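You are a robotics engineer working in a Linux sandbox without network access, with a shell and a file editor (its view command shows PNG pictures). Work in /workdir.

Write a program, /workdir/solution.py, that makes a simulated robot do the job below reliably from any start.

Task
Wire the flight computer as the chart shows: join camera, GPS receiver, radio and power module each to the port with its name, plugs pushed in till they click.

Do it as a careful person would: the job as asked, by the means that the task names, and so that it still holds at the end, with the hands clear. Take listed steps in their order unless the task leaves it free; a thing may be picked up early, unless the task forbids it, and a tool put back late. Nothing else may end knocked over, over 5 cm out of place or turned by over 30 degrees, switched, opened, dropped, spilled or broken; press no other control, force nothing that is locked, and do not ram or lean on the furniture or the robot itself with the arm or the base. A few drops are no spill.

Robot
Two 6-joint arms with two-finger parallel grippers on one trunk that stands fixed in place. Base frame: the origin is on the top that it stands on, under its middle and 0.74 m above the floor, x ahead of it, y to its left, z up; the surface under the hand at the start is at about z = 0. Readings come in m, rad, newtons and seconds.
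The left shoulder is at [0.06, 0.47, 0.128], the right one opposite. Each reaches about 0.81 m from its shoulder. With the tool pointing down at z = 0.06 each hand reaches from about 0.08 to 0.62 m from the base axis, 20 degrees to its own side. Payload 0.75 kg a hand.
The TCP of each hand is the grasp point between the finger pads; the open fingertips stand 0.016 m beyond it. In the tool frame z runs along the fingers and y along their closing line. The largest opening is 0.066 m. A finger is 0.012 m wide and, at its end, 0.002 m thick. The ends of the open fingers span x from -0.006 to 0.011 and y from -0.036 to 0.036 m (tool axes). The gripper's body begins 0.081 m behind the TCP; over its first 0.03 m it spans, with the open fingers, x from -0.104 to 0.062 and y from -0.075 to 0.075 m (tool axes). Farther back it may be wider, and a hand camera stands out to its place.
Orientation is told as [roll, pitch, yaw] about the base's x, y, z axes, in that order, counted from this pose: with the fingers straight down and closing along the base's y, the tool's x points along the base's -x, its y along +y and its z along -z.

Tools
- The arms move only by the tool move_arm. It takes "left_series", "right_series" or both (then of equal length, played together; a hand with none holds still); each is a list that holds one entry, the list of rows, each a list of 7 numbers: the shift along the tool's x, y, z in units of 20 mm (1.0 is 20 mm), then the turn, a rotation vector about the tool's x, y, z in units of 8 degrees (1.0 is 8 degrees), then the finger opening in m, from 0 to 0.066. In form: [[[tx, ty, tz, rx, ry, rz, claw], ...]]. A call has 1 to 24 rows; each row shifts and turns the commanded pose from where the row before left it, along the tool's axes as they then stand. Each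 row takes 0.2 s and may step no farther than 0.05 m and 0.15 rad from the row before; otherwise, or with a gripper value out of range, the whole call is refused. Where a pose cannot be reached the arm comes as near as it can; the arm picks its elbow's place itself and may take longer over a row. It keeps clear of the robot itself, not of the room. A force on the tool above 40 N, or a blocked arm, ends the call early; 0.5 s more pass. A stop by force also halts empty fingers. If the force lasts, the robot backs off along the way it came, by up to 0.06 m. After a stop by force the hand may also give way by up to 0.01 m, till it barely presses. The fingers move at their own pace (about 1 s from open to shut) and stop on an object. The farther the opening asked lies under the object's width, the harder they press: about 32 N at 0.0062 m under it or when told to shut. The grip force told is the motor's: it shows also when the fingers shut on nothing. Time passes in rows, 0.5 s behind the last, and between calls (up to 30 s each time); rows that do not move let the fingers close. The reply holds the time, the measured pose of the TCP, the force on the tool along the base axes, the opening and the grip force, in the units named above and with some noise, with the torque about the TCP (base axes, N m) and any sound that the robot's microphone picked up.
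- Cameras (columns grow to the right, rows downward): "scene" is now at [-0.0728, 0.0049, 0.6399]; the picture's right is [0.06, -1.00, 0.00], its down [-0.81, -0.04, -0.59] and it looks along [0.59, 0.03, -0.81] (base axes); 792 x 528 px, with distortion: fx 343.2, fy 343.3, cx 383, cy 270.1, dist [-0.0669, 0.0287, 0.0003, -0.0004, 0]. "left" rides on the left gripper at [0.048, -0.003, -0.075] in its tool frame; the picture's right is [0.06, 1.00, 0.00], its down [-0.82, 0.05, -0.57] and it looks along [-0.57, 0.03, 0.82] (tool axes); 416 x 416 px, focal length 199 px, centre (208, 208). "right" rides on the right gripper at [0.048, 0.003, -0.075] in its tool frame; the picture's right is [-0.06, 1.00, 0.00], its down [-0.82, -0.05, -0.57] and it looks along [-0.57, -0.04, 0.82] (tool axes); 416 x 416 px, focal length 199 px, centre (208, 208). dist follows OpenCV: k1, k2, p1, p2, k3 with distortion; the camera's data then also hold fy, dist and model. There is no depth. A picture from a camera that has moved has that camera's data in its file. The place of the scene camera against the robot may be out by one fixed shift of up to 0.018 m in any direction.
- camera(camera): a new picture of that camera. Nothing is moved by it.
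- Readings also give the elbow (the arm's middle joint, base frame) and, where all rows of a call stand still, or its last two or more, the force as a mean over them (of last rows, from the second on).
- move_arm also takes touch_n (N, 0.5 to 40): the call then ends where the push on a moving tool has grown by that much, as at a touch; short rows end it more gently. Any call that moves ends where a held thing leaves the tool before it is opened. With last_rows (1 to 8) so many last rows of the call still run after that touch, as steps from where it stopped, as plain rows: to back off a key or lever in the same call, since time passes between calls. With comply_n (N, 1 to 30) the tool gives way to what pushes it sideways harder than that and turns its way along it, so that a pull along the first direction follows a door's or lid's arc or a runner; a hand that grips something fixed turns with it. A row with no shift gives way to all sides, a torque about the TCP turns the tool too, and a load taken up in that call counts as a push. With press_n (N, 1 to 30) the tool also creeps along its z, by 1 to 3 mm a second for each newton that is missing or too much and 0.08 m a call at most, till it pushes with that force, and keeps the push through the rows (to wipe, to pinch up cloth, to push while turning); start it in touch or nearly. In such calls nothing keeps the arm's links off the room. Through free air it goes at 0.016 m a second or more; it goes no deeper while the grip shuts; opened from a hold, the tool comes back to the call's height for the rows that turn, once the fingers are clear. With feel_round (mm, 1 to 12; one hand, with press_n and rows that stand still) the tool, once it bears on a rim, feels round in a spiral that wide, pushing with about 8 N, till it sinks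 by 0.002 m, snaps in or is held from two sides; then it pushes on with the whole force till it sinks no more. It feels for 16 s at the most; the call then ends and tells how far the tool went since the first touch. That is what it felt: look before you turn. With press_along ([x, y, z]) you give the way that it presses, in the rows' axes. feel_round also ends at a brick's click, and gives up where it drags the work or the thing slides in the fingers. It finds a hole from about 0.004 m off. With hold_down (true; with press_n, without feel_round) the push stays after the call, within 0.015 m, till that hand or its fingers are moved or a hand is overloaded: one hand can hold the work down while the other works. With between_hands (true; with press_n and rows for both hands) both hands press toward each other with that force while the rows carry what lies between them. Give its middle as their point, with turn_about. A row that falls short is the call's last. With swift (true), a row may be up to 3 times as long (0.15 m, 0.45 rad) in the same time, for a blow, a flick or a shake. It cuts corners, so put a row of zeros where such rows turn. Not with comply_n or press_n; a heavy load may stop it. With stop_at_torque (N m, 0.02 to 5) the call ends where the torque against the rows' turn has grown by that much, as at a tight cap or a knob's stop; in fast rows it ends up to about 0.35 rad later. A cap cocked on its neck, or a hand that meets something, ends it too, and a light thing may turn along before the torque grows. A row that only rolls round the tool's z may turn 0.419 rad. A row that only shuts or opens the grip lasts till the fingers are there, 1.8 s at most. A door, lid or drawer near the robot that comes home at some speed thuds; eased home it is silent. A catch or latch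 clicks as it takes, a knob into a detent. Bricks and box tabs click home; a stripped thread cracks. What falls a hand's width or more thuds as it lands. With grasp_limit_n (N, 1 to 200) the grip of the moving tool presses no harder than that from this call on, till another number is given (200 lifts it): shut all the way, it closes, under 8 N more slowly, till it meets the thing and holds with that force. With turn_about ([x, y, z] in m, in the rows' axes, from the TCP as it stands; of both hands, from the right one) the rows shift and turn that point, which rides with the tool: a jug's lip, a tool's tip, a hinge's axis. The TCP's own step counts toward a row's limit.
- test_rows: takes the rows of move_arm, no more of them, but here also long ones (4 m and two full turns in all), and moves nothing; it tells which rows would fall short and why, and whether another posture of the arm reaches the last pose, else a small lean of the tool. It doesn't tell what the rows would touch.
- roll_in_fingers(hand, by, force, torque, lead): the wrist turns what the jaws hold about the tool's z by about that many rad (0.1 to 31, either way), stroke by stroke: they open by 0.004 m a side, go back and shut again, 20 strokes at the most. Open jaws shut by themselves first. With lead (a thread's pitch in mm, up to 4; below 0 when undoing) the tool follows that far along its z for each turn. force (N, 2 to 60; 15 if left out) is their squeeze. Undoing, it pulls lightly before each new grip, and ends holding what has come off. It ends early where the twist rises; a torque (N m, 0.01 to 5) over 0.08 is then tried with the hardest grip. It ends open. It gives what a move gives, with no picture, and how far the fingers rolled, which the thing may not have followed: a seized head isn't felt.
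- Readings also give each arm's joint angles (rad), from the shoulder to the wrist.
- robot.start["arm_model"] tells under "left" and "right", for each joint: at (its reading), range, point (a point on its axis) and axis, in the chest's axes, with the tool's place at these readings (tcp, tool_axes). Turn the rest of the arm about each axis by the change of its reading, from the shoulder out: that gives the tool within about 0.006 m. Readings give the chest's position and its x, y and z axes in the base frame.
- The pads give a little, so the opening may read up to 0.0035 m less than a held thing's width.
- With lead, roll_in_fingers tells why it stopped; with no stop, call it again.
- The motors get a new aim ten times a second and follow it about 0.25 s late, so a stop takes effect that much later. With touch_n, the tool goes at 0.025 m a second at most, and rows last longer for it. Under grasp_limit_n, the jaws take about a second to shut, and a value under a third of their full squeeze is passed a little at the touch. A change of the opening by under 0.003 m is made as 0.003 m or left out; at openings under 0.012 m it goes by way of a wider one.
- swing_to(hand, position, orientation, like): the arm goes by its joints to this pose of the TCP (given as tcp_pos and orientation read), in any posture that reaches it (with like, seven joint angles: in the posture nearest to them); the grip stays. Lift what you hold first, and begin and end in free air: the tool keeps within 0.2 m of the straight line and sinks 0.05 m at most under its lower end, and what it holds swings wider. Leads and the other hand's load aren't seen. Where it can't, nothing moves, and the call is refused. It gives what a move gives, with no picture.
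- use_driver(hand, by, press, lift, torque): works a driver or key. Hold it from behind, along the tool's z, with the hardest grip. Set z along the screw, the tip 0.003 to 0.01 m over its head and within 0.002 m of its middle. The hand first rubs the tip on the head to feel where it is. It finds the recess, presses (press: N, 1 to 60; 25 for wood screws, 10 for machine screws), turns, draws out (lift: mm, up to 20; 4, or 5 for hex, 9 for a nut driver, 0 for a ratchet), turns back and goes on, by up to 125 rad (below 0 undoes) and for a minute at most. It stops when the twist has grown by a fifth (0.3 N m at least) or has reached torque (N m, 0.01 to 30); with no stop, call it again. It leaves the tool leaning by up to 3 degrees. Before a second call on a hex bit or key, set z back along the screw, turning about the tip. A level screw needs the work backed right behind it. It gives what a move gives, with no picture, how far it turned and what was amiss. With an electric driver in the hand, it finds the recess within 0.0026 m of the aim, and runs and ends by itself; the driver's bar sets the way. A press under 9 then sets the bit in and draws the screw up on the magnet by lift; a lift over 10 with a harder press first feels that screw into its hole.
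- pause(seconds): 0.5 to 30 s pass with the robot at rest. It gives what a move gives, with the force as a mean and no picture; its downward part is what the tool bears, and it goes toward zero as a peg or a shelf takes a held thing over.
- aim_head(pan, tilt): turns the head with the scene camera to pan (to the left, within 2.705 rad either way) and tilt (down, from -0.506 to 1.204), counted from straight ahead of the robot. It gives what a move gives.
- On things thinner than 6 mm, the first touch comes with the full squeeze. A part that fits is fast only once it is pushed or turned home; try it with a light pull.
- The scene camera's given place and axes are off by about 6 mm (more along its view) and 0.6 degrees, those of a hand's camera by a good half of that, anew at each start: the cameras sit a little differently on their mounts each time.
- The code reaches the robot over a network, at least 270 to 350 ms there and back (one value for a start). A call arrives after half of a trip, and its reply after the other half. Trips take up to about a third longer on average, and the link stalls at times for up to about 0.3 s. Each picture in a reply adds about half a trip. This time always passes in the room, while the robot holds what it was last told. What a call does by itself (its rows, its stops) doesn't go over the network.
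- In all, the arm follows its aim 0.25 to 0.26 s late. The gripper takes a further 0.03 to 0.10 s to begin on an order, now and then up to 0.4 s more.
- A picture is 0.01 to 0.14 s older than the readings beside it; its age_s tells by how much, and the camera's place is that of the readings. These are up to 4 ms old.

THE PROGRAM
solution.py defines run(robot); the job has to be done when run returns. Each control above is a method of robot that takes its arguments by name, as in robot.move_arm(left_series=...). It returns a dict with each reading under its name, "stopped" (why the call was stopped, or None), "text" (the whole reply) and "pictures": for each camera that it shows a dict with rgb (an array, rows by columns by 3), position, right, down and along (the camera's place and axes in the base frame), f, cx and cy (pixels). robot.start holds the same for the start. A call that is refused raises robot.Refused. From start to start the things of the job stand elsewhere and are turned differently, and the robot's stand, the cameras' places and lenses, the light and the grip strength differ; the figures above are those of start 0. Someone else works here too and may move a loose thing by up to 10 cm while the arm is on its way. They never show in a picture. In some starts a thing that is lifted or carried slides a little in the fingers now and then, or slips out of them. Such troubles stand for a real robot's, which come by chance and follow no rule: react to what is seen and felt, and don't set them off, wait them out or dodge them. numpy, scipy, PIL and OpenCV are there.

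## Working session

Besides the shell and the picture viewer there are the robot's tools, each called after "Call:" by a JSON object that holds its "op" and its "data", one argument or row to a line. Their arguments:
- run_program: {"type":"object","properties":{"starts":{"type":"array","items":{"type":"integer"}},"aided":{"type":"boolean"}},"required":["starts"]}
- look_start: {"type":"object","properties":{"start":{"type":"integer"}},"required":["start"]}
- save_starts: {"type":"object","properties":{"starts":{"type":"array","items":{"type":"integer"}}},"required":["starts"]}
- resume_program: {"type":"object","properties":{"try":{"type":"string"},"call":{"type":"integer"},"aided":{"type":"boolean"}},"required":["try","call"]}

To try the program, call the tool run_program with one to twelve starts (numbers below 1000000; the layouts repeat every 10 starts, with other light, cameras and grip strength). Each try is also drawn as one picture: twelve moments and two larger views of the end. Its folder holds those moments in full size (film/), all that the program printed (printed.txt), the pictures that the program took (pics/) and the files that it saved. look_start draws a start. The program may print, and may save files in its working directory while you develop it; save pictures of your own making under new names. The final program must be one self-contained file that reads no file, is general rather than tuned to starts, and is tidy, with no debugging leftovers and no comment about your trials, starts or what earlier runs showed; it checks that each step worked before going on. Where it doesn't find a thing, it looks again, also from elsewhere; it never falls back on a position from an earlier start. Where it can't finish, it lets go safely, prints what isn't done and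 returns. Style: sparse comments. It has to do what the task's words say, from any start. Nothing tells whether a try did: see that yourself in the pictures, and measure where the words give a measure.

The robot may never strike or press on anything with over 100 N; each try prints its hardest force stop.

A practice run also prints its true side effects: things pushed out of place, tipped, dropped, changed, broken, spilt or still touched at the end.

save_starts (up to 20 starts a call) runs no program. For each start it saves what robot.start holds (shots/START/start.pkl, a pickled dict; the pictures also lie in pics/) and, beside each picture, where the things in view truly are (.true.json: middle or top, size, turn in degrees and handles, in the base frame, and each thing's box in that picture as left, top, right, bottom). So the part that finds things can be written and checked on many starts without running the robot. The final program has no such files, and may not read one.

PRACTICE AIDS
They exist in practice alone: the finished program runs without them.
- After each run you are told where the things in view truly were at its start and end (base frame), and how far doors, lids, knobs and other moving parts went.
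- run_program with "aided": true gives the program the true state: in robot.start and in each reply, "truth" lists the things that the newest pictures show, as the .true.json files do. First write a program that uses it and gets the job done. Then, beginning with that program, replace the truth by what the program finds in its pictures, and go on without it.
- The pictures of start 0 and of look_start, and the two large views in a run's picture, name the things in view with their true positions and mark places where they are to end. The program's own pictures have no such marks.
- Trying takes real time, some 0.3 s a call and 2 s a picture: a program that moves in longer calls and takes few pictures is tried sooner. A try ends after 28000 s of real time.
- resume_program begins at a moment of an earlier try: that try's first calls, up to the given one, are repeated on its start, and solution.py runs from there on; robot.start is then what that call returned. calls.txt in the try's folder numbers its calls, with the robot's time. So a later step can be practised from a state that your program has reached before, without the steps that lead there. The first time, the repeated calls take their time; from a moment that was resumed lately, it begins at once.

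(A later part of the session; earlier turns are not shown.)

View /workdir/v/h.png

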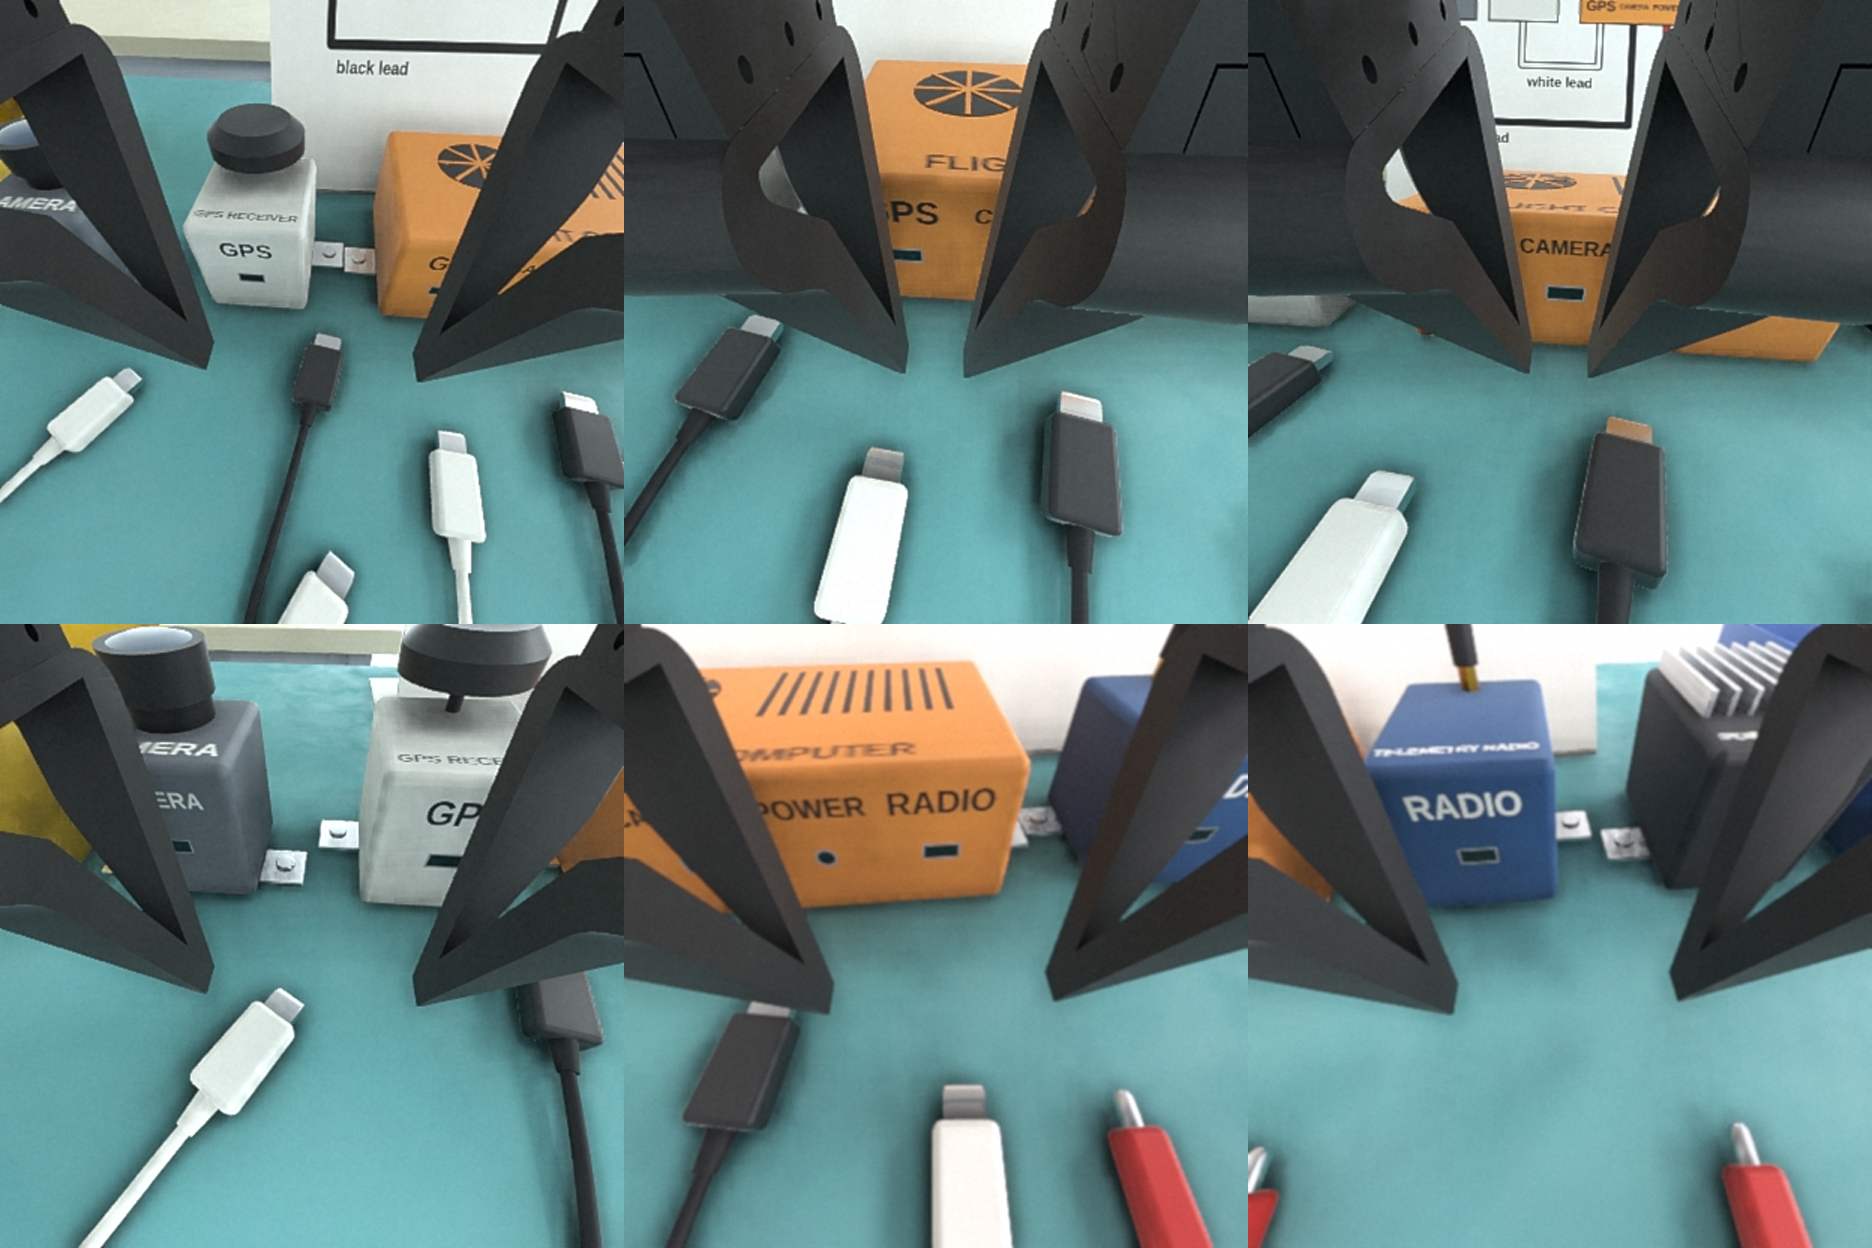

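```bash
cd /workdir; python3 -c "
import cv2, numpy as np,glob
def z(f,x0,y0,w,h,s=6):
    im=cv2.imread('runs/002_start0/pics/'+f)[::-1,::-1]
    return cv2.resize(im[y0:y0+h,x0:x0+w],None,fx=s,fy=s,interpolation=cv2.INTER_CUBIC)
a=[z('013_left.png',160,140,100,100),z('013_left.png',200,265,100,100),z('010_left.png',120,280,100,100),z('020_right.png',120,100,100,100),z('020_right.png',170,100,100,100),z('020_right.png',280,295,100,100)]
cv2.imwrite('/workdir/v/h.png',np.vstack([np.hstack(a[k*3:k*3+3]) for k in range(2)]))
"; cat runs/002_start0/pics/010_left.json; ls runs/002_start0/pics; python3 -c "
import pickle
L=pickle.load(open('/workdir/runs/002_start0/log.pkl','rb'))
print(L[4]['truth'], L[4]['taken'], L[4]['text'])"
```

```text
{"position": [0.2729, -0.0015, 0.1171], "right": [-0.059, 0.9983, -0.001], "down": [0.8146, 0.0486, 0.578], "along": [0.577, 0.0333, -0.8161], "f": 198.9, "cx": 208.0, "cy": 208.0, "age_s": 0.035}000_left.json
000_left.png
000_right.json
000_right.png
000_scene.json
000_scene.png
004_scene.json
004_scene.png
006_left.json
006_left.png
010_left.json
010_left.png
013_left.json
013_left.png
016_left.json
016_left.png
020_right.json
020_right.png
023_right.json
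023_right.png
[{'name': 'black lead', 'centre': [0.191, 0.035, 0.003], 'corners': [[0.292, 0.083, 0.006], [0.155, 0.087, 0.002], [0.135, -0.003, 0.002], [0.268, -0.044, 0.006]], 'top_z': 0.006}, {'name': 'black plug', 'centre': [0.315, 0.079, 0.006], 'size': [0.021, 0.012, 0.051], 'yaw': -101.0, 'tilt': 90, 'foot_top_z': [0.0, 0.012]}, {'name': 'black plug', 'centre': [0.291, -0.049, 0.006], 'size': [0.021, 0.012, 0.051], 'yaw': -101.0, 'tilt': 90, 'foot_top_z': [0.0, 0.012]}, {'name': 'white lead', 'centre': [0.156, 0.192, 0.003], 'corners': [[0.266, 0.201, 0.005], [0.14, 0.255, 0.002], [0.09, 0.178, 0.002], [0.198, 0.09, 0.006]], 'top_z': 0.006}, {'name': 'white plug', 'centre': [0.286, 0.189, 0.006], 'size': [0.018, 0.011, 0.051], 'yaw': -121.0, 'tilt': 90, 'foot_top_z': [0.0, 0.011]}, {'name': 'white plug', 'centre': [0.218, 0.078, 0.006], 'size': [0.018, 0.011, 0.051], 'yaw': -121.0, 'tilt': 89, 'foot_top_z': [0.0, 0.012]}, {'name': 'white lead', 'centre': [0.148, -0.039, 0.004], 'corners': [[0.243, 0.019, 0.005], [0.107, 0.01, 0.006], [0.095, -0.081, 0.002], [0.231, -0.111, 0.005]], 'top_z': 0.006}, {'name': 'white plug', 'centre': [0.267, 0.017, 0.006], 'size': [0.018, 0.011, 0.051], 'yaw': -95.0, 'tilt': 90, 'foot_top_z': [0.0, 0.011]}, {'name': 'white plug', 'centre': [0.255, -0.113, 0.006], 'size': [0.018, 0.011, 0.051], 'yaw': -95.0, 'tilt': 90, 'foot_top_z': [0.0, 0.011]}, {'name': 'red lead', 'centre': [0.132, -0.22, 0.003], 'corners': [[0.225, -0.159, 0.006], [0.089, -0.173, 0.002], [0.082, -0.265, 0.002], [0.219, -0.289, 0.006]], 'top_z': 0.006}, {'name': 'red plug', 'centre': [0.249, -0.161, 0.006], 'size': [0.012, 0.012, 0.052], 'yaw': -93.0, 'tilt': 90, 'foot_top_z': [0.0, 0.012]}, {'name': 'red plug', 'centre': [0.243, -0.291, 0.006], 'size': [0.012, 0.012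, 0.052], 'yaw': -93.0, 'tilt': 90, 'foot_top_z': [0.0, 0.012]}, {'name': 'parts bin', 'centre': [0.47, -0.46, 0.03], 'size': [0.13, 0.23, 0.06], 'yaw': -90.0, 'tilt': 0, 'foot_top_z': [0.0, 0.06]}, {'name': 'wiring chart', 'centre': [0.587, -0.077, 0.133], 'size': [0.42, 0.193, 0.265], 'yaw': -88.0, 'tilt': 0, 'foot_top_z': [0.0, 0.265]}, {'name': 'parts bin', 'centre': [0.47, 0.36, 0.03], 'size': [0.13, 0.23, 0.06], 'yaw': -90.0, 'tilt': 0, 'foot_top_z': [0.0, 0.06]}, {'name': 'parts bin', 'centre': [0.47, -0.61, 0.03], 'size': [0.13, 0.23, 0.06], 'yaw': -90.0, 'tilt': 0, 'foot_top_z': [0.0, 0.06]}]  taken
```

View /workdir/v/h.png

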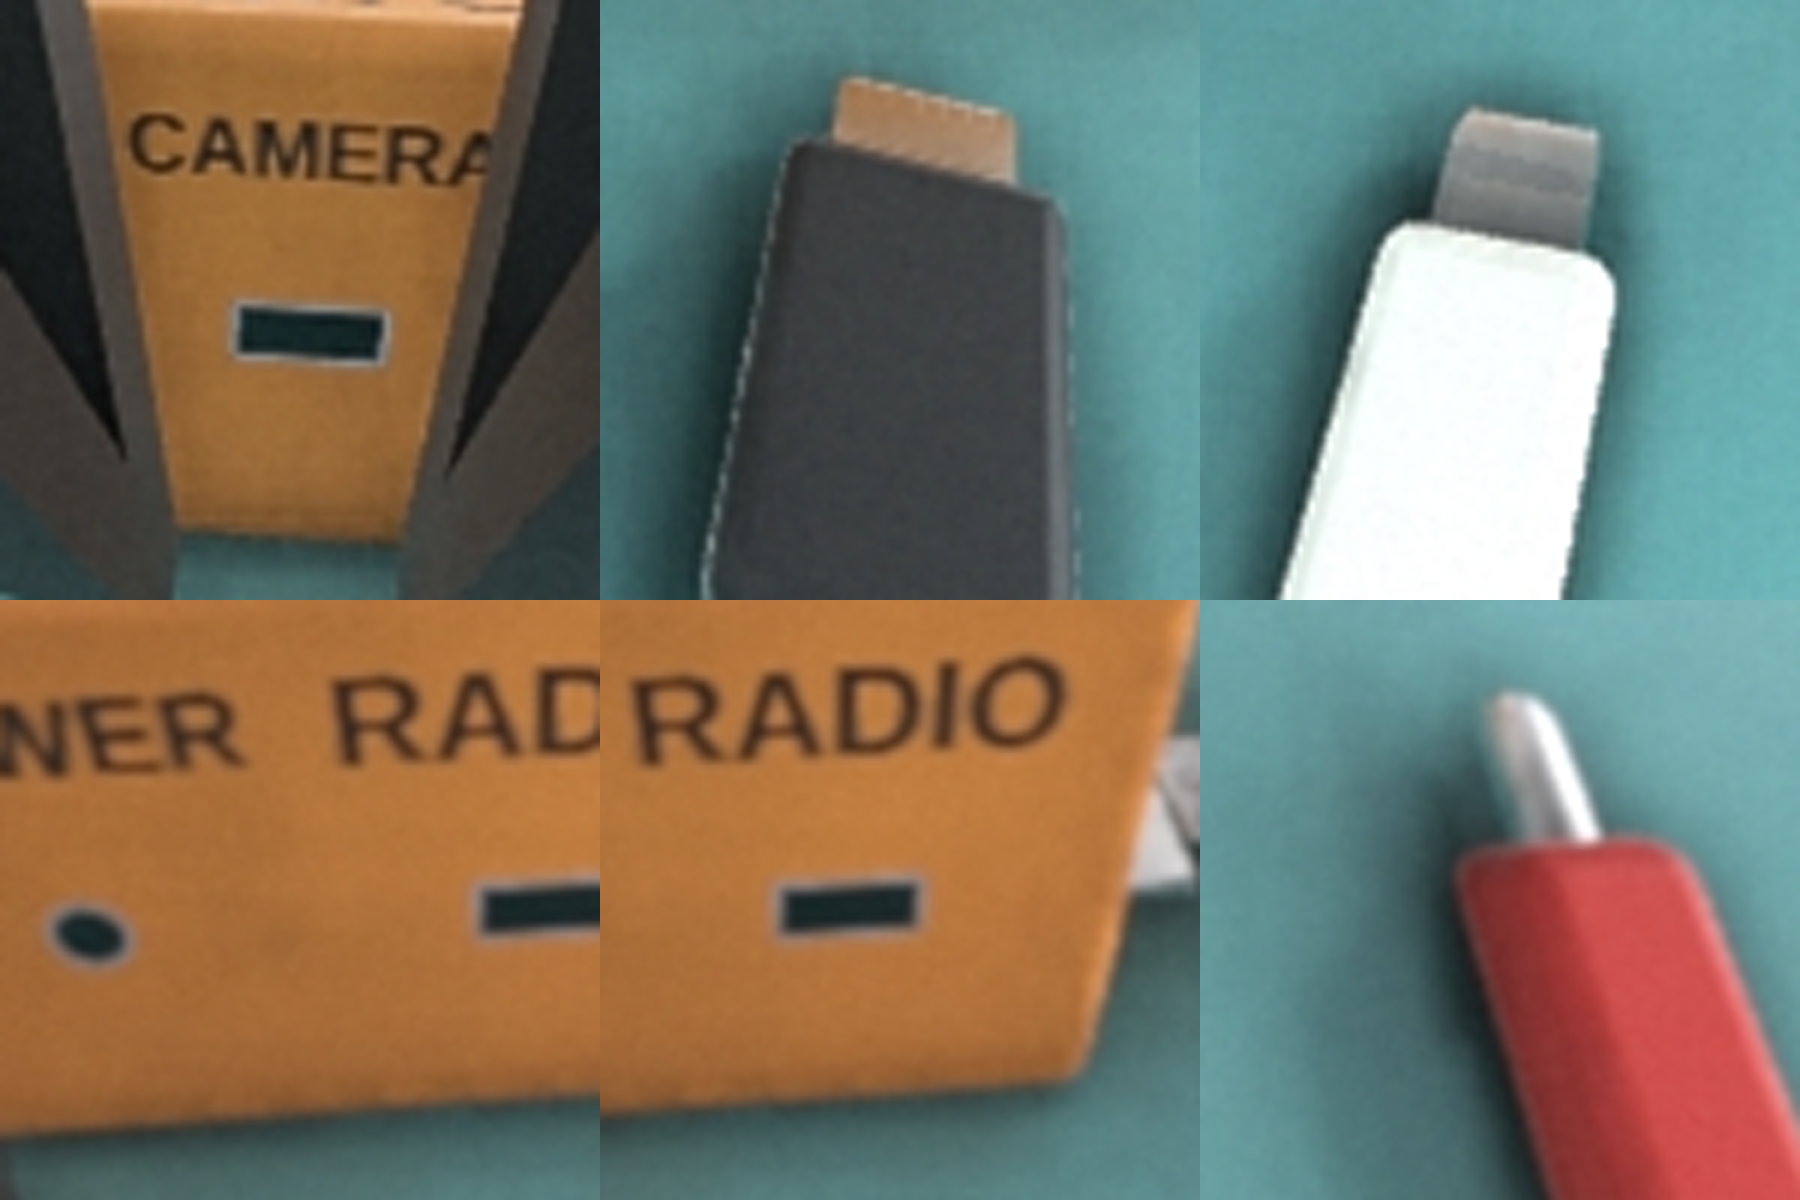

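```bash
mkdir -p /workdir/dev; cd /workdir; cat > dev/util.py <<'EOF'
import numpy as np, cv2, json, pickle, glob
from scipy.spatial.transform import Rotation as Rot
def load(f):
    d=json.load(open(f[:-4]+'.json')); d['rgb']=cv2.imread(f)[:,:,::-1].copy()
    for k in('position','right','down','along','dist'):
        if k in d: d[k]=np.array(d[k],float)
    return d
def proj(pic,P):
    P=np.asarray(P,float); R=np.array([pic['right'],pic['down'],pic['along']])
    c=(P-pic['position'])@R.T; x=c[...,0]/c[...,2]; y=c[...,1]/c[...,2]
    if 'dist' in pic:
        k1,k2,p1,p2,k3=pic['dist'][:5]; r=x*x+y*y; g=1+r*(k1+r*(k2+r*k3))
        x,y=x*g+2*p1*x*y+p2*(r+2*x*x), y*g+p1*(r+2*y*y)+2*p2*x*y
    return np.stack([pic['cx']+pic['f']*x,pic['cy']+pic.get('fy',pic['f'])*y],-1)
def ortho(pic,z,x0,x1,y0,y1,res):
    X,Y=np.meshgrid(np.arange(x1,x0,-res),np.arange(y1,y0,-res),indexing='ij')
    uv=proj(pic,np.stack([X,Y,X*0+z],-1)).astype(np.float32)
    return cv2.remap(pic['rgb'],uv[...,0],uv[...,1],cv2.INTER_CUBIC)
def save(f,im): cv2.imwrite('/workdir/v/'+f,np.ascontiguousarray(im[...,::-1]) if im.ndim==3 else im)
def grid(ims,n):
    ims=list(ims)
    h=max(i.shape[0] for i in ims); w=max(i.shape[1] for i in ims)
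    ims=[np.pad(i if i.ndim==3 else np.dstack([i]*3),((0,h-i.shape[0]),(0,w-i.shape[1]),(0,0))) for i in ims]
    while len(ims)%n: ims.append(np.zeros_like(ims[0]))
    return np.vstack([np.hstack(ims[k:k+n]) for k in range(0,len(ims),n)])
EOF
python3 -c "
import sys; sys.path.insert(0,'dev')
from util import *
ims=[]
for i in range(10):
    p=load(f'shots/{i}/pics/000_scene.png')
    o=ortho(p,0,0.30,0.52,-0.42,0.42,0.0009)
    for x in np.arange(0.3,0.52,0.05): 
        r=int((0.52-x)/0.0009); cv2.line(o,(0,r),(15,r),(255,0,0)); cv2.putText(o,'%.2f'%x,(16,r),0,0.35,(255,0,0))
    for y in np.arange(-0.4,0.42,0.1):
        c=int((0.42-y)/0.0009); cv2.line(o,(c,230),(c,245),(255,0,0)); cv2.putText(o,'%.1f'%y,(c,230),0,0.35,(255,0,0))
    ims.append(o)
save('h.png',grid(ims,2))
"
```

```text
(no output)
```

View /workdir/v/h.png

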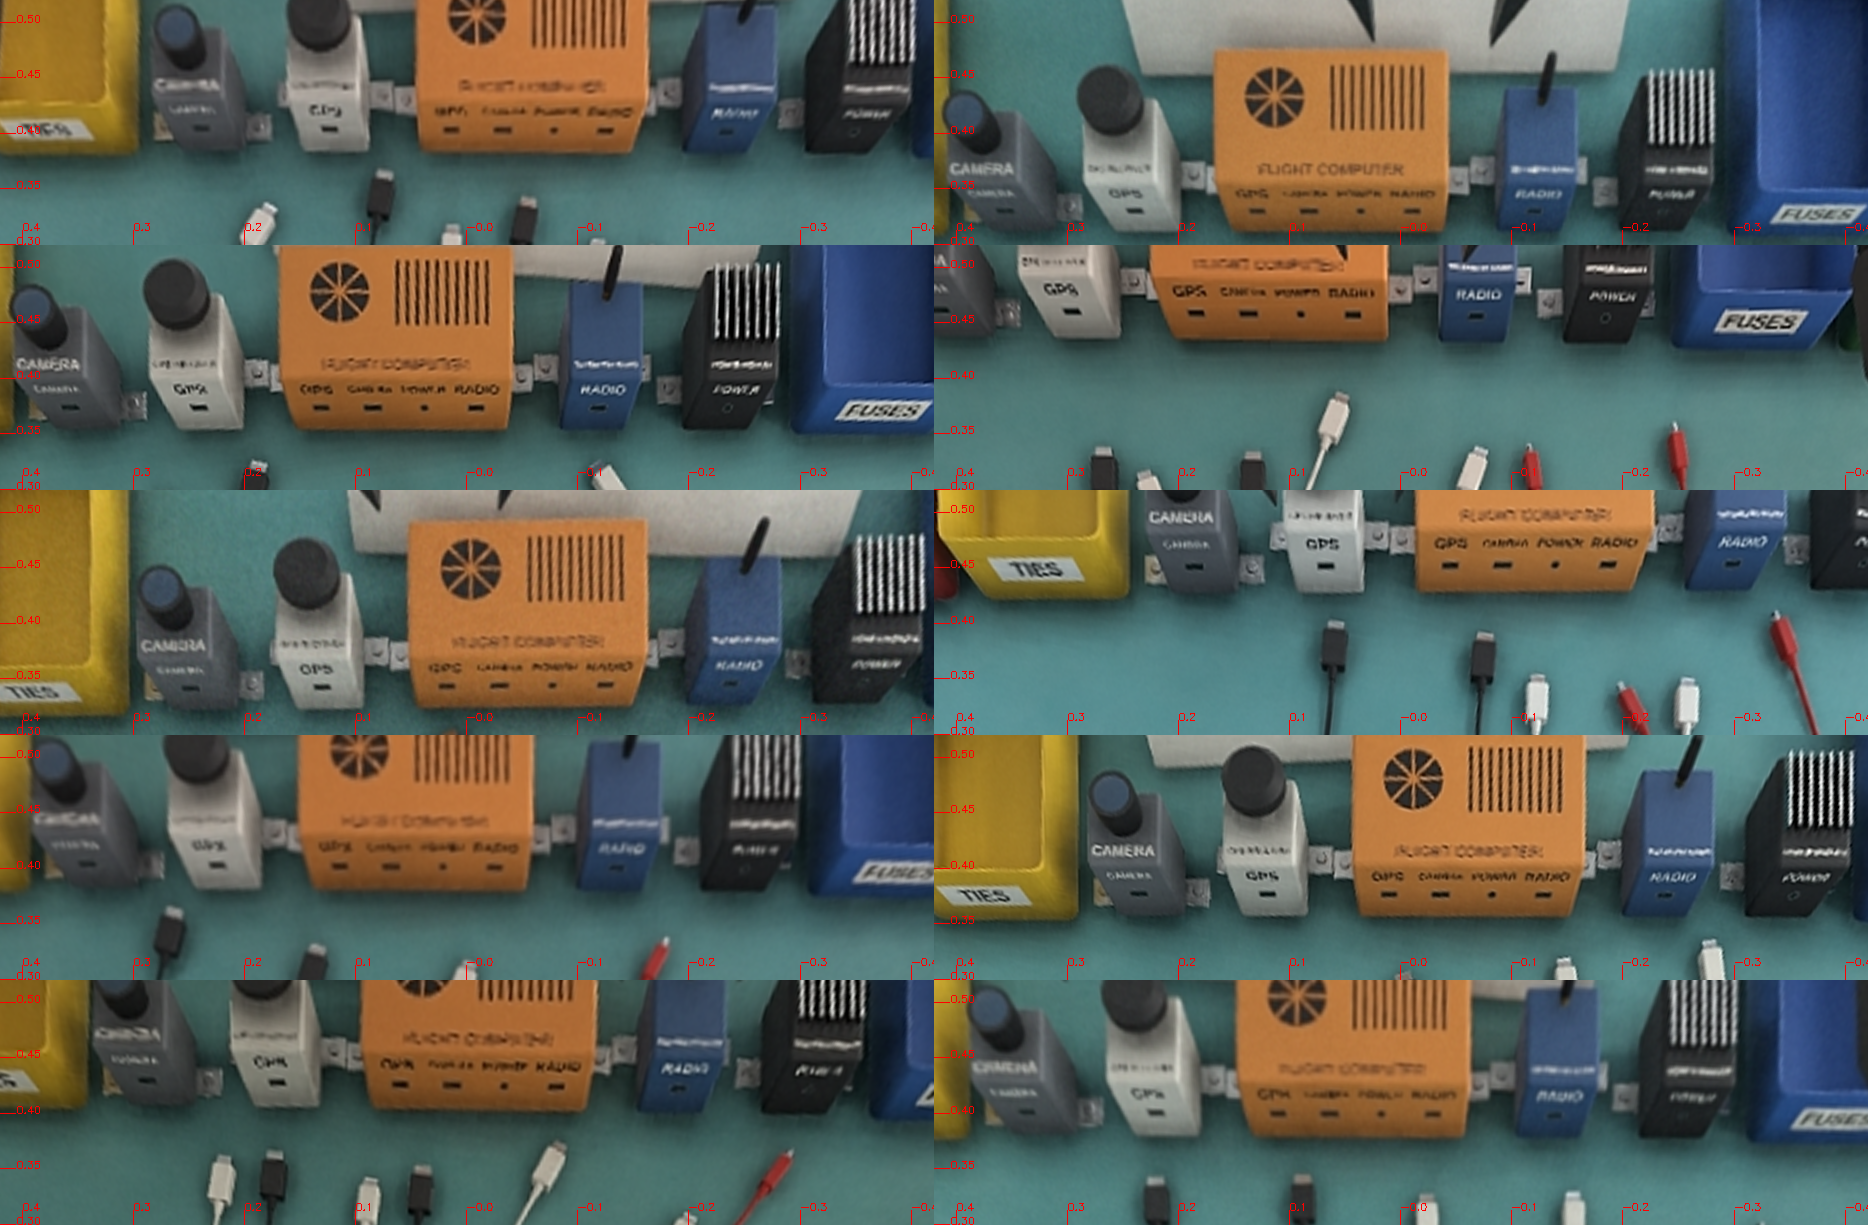

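```bash
cd /workdir; cat > dev/head.py <<'EOF'
import numpy as np, pickle, time
from scipy.spatial.transform import Rotation as Rot
R0=np.diag([-1.,1,-1])
def rot(rpy): return Rot.from_euler('xyz',rpy).as_matrix()@R0
LOG=[]
class X:
    def __init__(s,robot):
        s.robot=robot; s.last=robot.start
        s.cmd={h:(np.array(robot.start[h+'_tcp_pos']),rot(robot.start[h+'_orientation'])) for h in('left','right')}
    def rows(s,h,p,rpy,w,extra=0,step=0.03):
        p0,Ra=s.cmd[h]; Rb=rot(rpy); p=np.array(p,float)
        rv=Rot.from_matrix(Ra.T@Rb).as_rotvec()
        n=max(1,int(np.ceil(max(np.linalg.norm(p-p0)/step,np.linalg.norm(rv)/0.12))))
        out=[];R=Ra
        for i in range(n):
            out.append([*(R.T@(p-p0)/n/0.02),*(rv/n/np.radians(8)),w]); R=R@Rot.from_rotvec(rv/n).as_matrix()
        s.cmd[h]=(p,Rb)
        return [[[float(x) for x in r] for r in out]+[[0,0,0,0,0,0,w]]*extra]
    def go(s,h,p,rpy,w=0.066,extra=0,step=0.03,**k):
        r=s.robot.move_arm(**{h+'_series':s.rows(h,p,rpy,w,extra,step)},**k)
        s.last=r
        print(h[0],'err',np.round((np.array(r[h+'_tcp_pos'])-p)*1000,1),'cmd',np.round(p,4),np.round(np.array(r[h+'_orientation'])-rpy,3),'F',r[h+'_wrist_force'],'w',r[h+'_width'],r[h+'_grasp_force'],'t',r['time_s'],r['stopped'] or '',[l for l in r['text'].split('\n') if not l.startswith(('left','right','chest','head','time'))] or '')
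        LOG.append(('move',h,s.cmd[h],r)); return r
    def cam(s,c):
        r=s.robot.camera(camera=c); LOG.append(('cam',c,s.last,r)); return r
def done(): pickle.dump(LOG,open('log.pkl','wb'))
EOF
cat dev/head.py > solution.py; cat >> solution.py <<'EOF'
def run(robot):
    x=X(robot); LOG.append(('start',None,None,robot.start))
    x.go('left',[0.25,0.40,0.2],[0,0,0]); x.go('right',[0.25,-0.40,0.2],[0,0,0])
    robot.aim_head(pan=0,tilt=0.95); x.cam('scene')
    Y=-0.055
    for h,s in(('left',1),('right',-1)):
        for dy in(0.285,0.23,0.175,0.12,0.0675,0.0225,-0.04):
            x.go(h,[0.33,Y+s*dy,0.045],[0,-0.44,0]); x.cam(h)
        for dy,yaw in((0.0,0),(0.1,0.3),(0.15,-0.3),(0.23,0),(0.3,-0.3)):
            x.go(h,[0.26,Y+s*dy,0.07],[0,-0.44,s*yaw]); x.cam(h)
        for dy in(0.25,0.1):
            x.go(h,[0.26,Y+s*dy,0.12],[0,0,0]); x.cam(h)
        x.go(h,[0.25,s*0.40,0.2],[0,0,0])
    done()
EOF
```

```text
(no output)
```

Call:
{"op": "run_program", "data": {
  "starts": [0]
}}

```text
start 0: the program ran to its end; ended at 75 s after 62 calls; force stops 0; side effects: none; picture: runs/003_start0/film.png
truly, at the start (base frame, m): black lead middle [0.191, 0.035, 0.003]; black plug middle [0.315, 0.079, 0.006], turned -101.0 degrees; black plug middle [0.291, -0.049, 0.006], turned -101.0 degrees; white lead middle [0.156, 0.192, 0.003]; white plug middle [0.286, 0.189, 0.006], turned -121.0 degrees; white plug middle [0.218, 0.078, 0.006], turned -121.0 degrees; white lead middle [0.148, -0.039, 0.004]; white plug middle [0.267, 0.017, 0.006], turned -95.0 degrees; white plug middle [0.255, -0.113, 0.006], turned -95.0 degrees; red lead middle [0.132, -0.22, 0.003]; red plug middle [0.249, -0.161, 0.006], turned -93.0 degrees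; red plug middle [0.243, -0.291, 0.006], turned -93.0 degrees; wiring chart middle [0.587, -0.077, 0.133], turned -88.0 degrees; parts bin middle [0.47, 0.36, 0.03], turned -90.0 degrees; parts bin middle [0.47, -0.46, 0.03], turned -90.0 degrees
truly, at the end (base frame, m): black lead middle [0.191, 0.035, 0.003]; black plug middle [0.315, 0.079, 0.006], turned -101.0 degrees; black plug middle [0.291, -0.049, 0.006], turned -101.0 degrees; white lead middle [0.156, 0.192, 0.003]; white plug middle [0.286, 0.189, 0.006], turned -121.0 degrees; white plug middle [0.218, 0.078, 0.006], turned -121.0 degrees; white lead middle [0.148, -0.039, 0.004]; white plug middle [0.267, 0.017, 0.006], turned -95.0 degrees; white plug middle [0.255, -0.113, 0.006], turned -95.0 degrees; red lead middle [0.132, -0.22, 0.003]; red plug middle [0.249, -0.161, 0.006], turned -93.0 degrees; red plug middle [0.243, -0.291, 0.006], turned -93.0 degrees; parts bin middle [0.47, 0.36, 0.03], turned -90.0 degrees; parts bin middle [0.47, -0.46, 0.03], turned -90.0 degrees; parts bin middle [0.47, 0.51, 0.03], turned -90.0 degrees; parts bin middle [0.47, -0.61, 0.03], turned -90.0 degrees
 24.0  
l err [-1.8  0.1 -6.1] cmd [0.26  0.045 0.07 ] [ 0.019 -0.007 -0.012] F [1.3, -8.7, -1.8] w 0.0659 0.0 t 26.3  
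l err [-0.1 -0.4 -3.3] cmd [0.26  0.095 0.07 ] [ 0.016  0.002 -0.005] F [2.2, -7.0, -2.8] w 0.0659 0.1 t 28.8  
l err [-1.1 -2.3 -0.9] cmd [0.26  0.175 0.07 ] [-0.002  0.    -0.007] F [1.9, -5.3, -1.9] w 0.0659 0.1 t 30.8  
l err [ 0.2 -1.2  1.1] cmd [0.26  0.245 0.07 ] [ 0.002 -0.003  0.   ] F [2.0, -3.8, -1.3] w 0.0659 0.0 t 32.9  
l err [-1.2  2.2  2.1] cmd [0.26  0.195 0.12 ] [-0.009 -0.01  -0.007] F [-2.9, 3.0, -0.7] w 0.0659 0.0 t 35.4  
l err [-0.2  3.2  2.8] cmd [0.26  0.045 0.12 ] [-0.006 -0.003 -0.002] F [-3.0, 7.0, -1.0] w 0.0659 0.1 t 37.8  
l err [ 1.  -0.7  1.5] cmd [0.25 0.4  0.2 ] [-0.014 -0.005 -0.002] F [4.5, -0.8, 1.2] w 0.0659 0.1 t 41.8  
r err [2.9 0.9 4.6] cmd [ 0.33  -0.34   0.045] [ 0.01  -0.003 -0.007] F [0.2, -0.6, 3.1] w 0.0659 0.0 t 44.3  
r err [-1.4 -0.6  1. ] cmd [ 0.33  -0.285  0.045] [ 0.005  0.004 -0.002] F [-3.0, -3.3, -0.7] w 0.0659 0.0 t 46.3  
r err [-0.8 -2.1  0.5] cmd [ 0.33  -0.23   0.045] [0.002 0.004 0.002] F [-2.2, -3.3, 0.7] w 0.0659 0.2 t 48.2  
r err [ 0.6 -2.3  0.6] cmd [ 0.33  -0.175  0.045] [-0.002  0.     0.005] F [-2.8, -4.4, 0.1] w 0.0659 0.0 t 50.0  
r err [ 0.5 -2.6 -0.2] cmd [ 0.33   -0.1225  0.045 ] [-0.002  0.     0.007] F [-2.1, -5.3, 0.6] w 0.0659 0.1 t 51.9  
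r err [ 0.6 -2.9 -0.2] cmd [ 0.33   -0.0775  0.045 ] [-0.004  0.     0.004] F [-2.3, -5.1, -0.3] w 0.0659 0.0 t 53.7  
r err [ 0.3 -3.2 -0.3] cmd [ 0.33  -0.015  0.045] [-0.003 -0.002  0.002] F [-2.5, -6.9, 0.0] w 0.0659 0.0 t 55.8  
r err [ 1.2  1.3 -7.2] cmd [ 0.26  -0.055  0.07 ] [-0.014  0.004  0.009] F [2.2, 6.6, -1.9] w 0.0659 0.0 t 57.8  
r err [ 0.3  2.9 -4. ] cmd [ 0.26  -0.155  0.07 ] [-0.01  -0.003  0.012] F [1.5, 6.5, -1.5] w 0.0659 0.1 t 60.0  
r err [ 0.9  1.2 -0.9] cmd [ 0.26  -0.205  0.07 ] [-0.007  0.002 -0.001] F [2.4, 4.9, -1.6] w 0.0659 0.1 t 62.6  
r err [ 0.9  4.  -0.1] cmd [ 0.26  -0.285  0.07 ] [0.005 0.004 0.003] F [3.4, 4.1, -1.1] w 0.0659 0.0 t 64.7  
r err [0.9 1.7 1.7] cmd [ 0.26  -0.355  0.07 ] [ 0.002 -0.004 -0.002] F [2.6, 2.4, -0.3] w 0.0659 0.1 t 66.7  
r err [-1.3 -1.3 -0.6] cmd [ 0.26  -0.305  0.12 ] [ 0.    -0.006  0.01 ] F [-2.7, -3.0, -2.1] w 0.0659 0.0 t 69.2  
r err [-0.7 -2.1 -0.7] cmd [ 0.26  -0.155  0.12 ] [-0.003 -0.002  0.002] F [-2.6, -4.2, -1.3] w 0.0659 0.0 t 71.7  
r err [ 2.7  2.8 -0.2] cmd [ 0.25 -0.4   0.2 ] [ 0.003 -0.005  0.   ] F [4.1, 1.7, 1.5] w 0.0659 0.1 t 74.9
```

```bash
cd /workdir; python3 -c "
import sys; sys.path.insert(0,'dev')
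from util import *
fs=sorted(glob.glob('runs/003_start0/pics/*left.png')+glob.glob('runs/003_start0/pics/*right.png'))
fs=[f for f in fs if '000_' not in f]
ims=[]
for f in fs:
    im=load(f)['rgb'][::-1,::-1].copy()[:300]; cv2.putText(im,f.split('/')[-1],(5,290),0,0.6,(255,0,0),2); ims.append(im)
save('h.png',grid([ims[i] for i in (0,1,2,3,4,5,7,8,10,12,14,15,16,17,18,19,21,22,24,26)],4))
"
```

```text
(no output)
```

View /workdir/v/h.png

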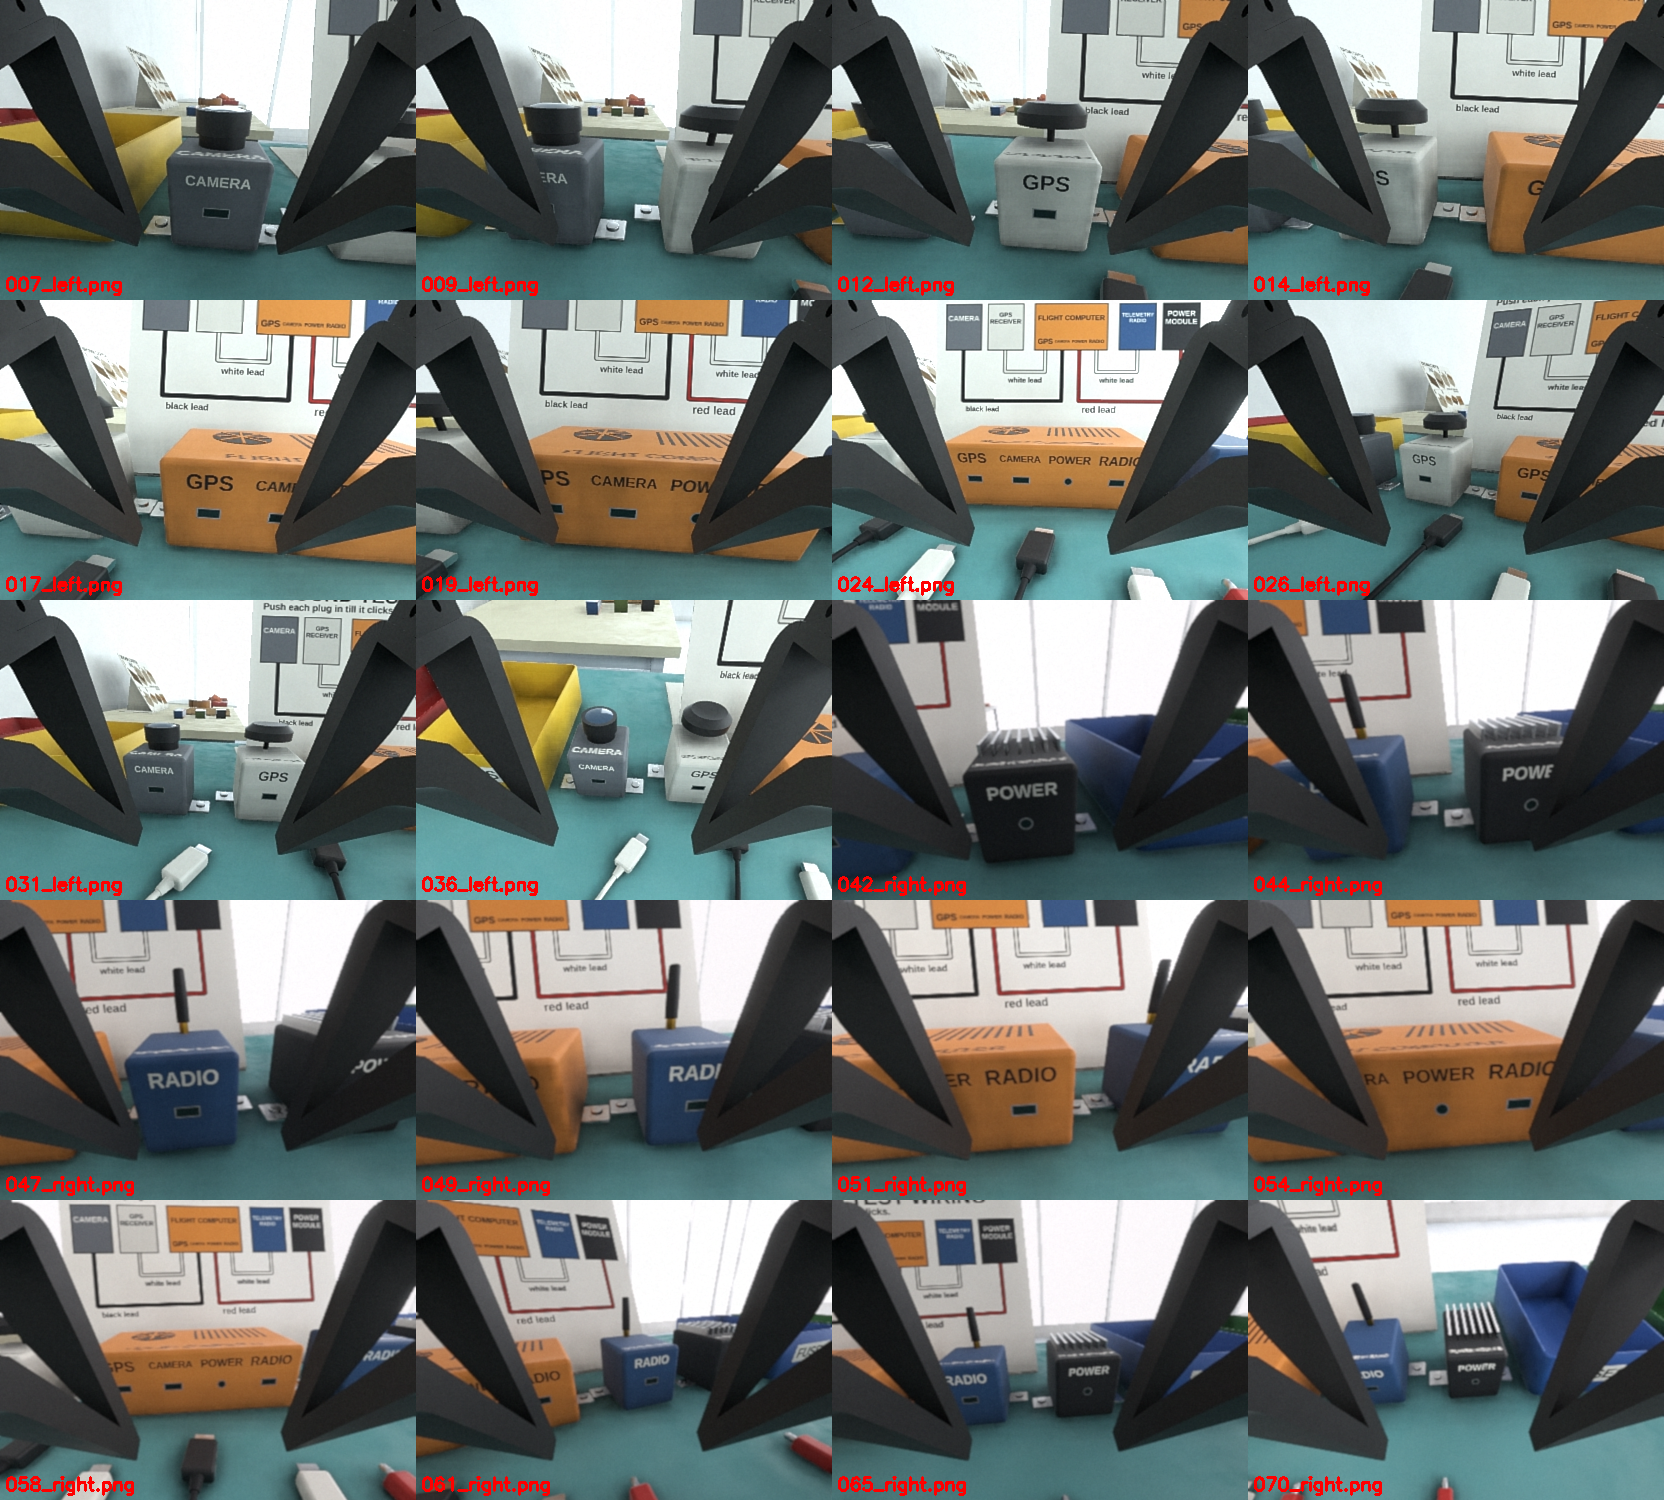

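```bash
cd /workdir; cat > dev/t1.py <<'EOF'
import sys; sys.path.insert(0,'dev')
from util import *
def face(pic,X0,y0,y1,z0,z1,res):
    Z,Y=np.meshgrid(np.arange(z1,z0,-res),np.arange(y1,y0,-res),indexing='ij')
    uv=proj(pic,np.stack([Z*0+X0,Y,Z],-1)).astype(np.float32)
    return cv2.remap(pic['rgb'],uv[...,0],uv[...,1],cv2.INTER_CUBIC)
ims=[]
for n,y in(('007_left',.23),('012_left',.12),('017_left',0.0125),('019_left',-0.0325),('054_right',-.0775),('051_right',-.1225),('047_right',-.23),('042_right',-.34)):
    p=load(f'runs/003_start0/pics/{n}.png')
    o=face(p,0.385,y-0.045,y+0.045,-0.02,0.08,0.0002)
    for k in range(0,500,50): cv2.line(o,(0,k),(15,k),(255,0,0)); cv2.line(o,(k,485),(k,500),(255,0,0))
    ims.append(o)
save('h.png',grid(ims,4))
EOF
python3 dev/t1.py
```

```text
(no output)
```

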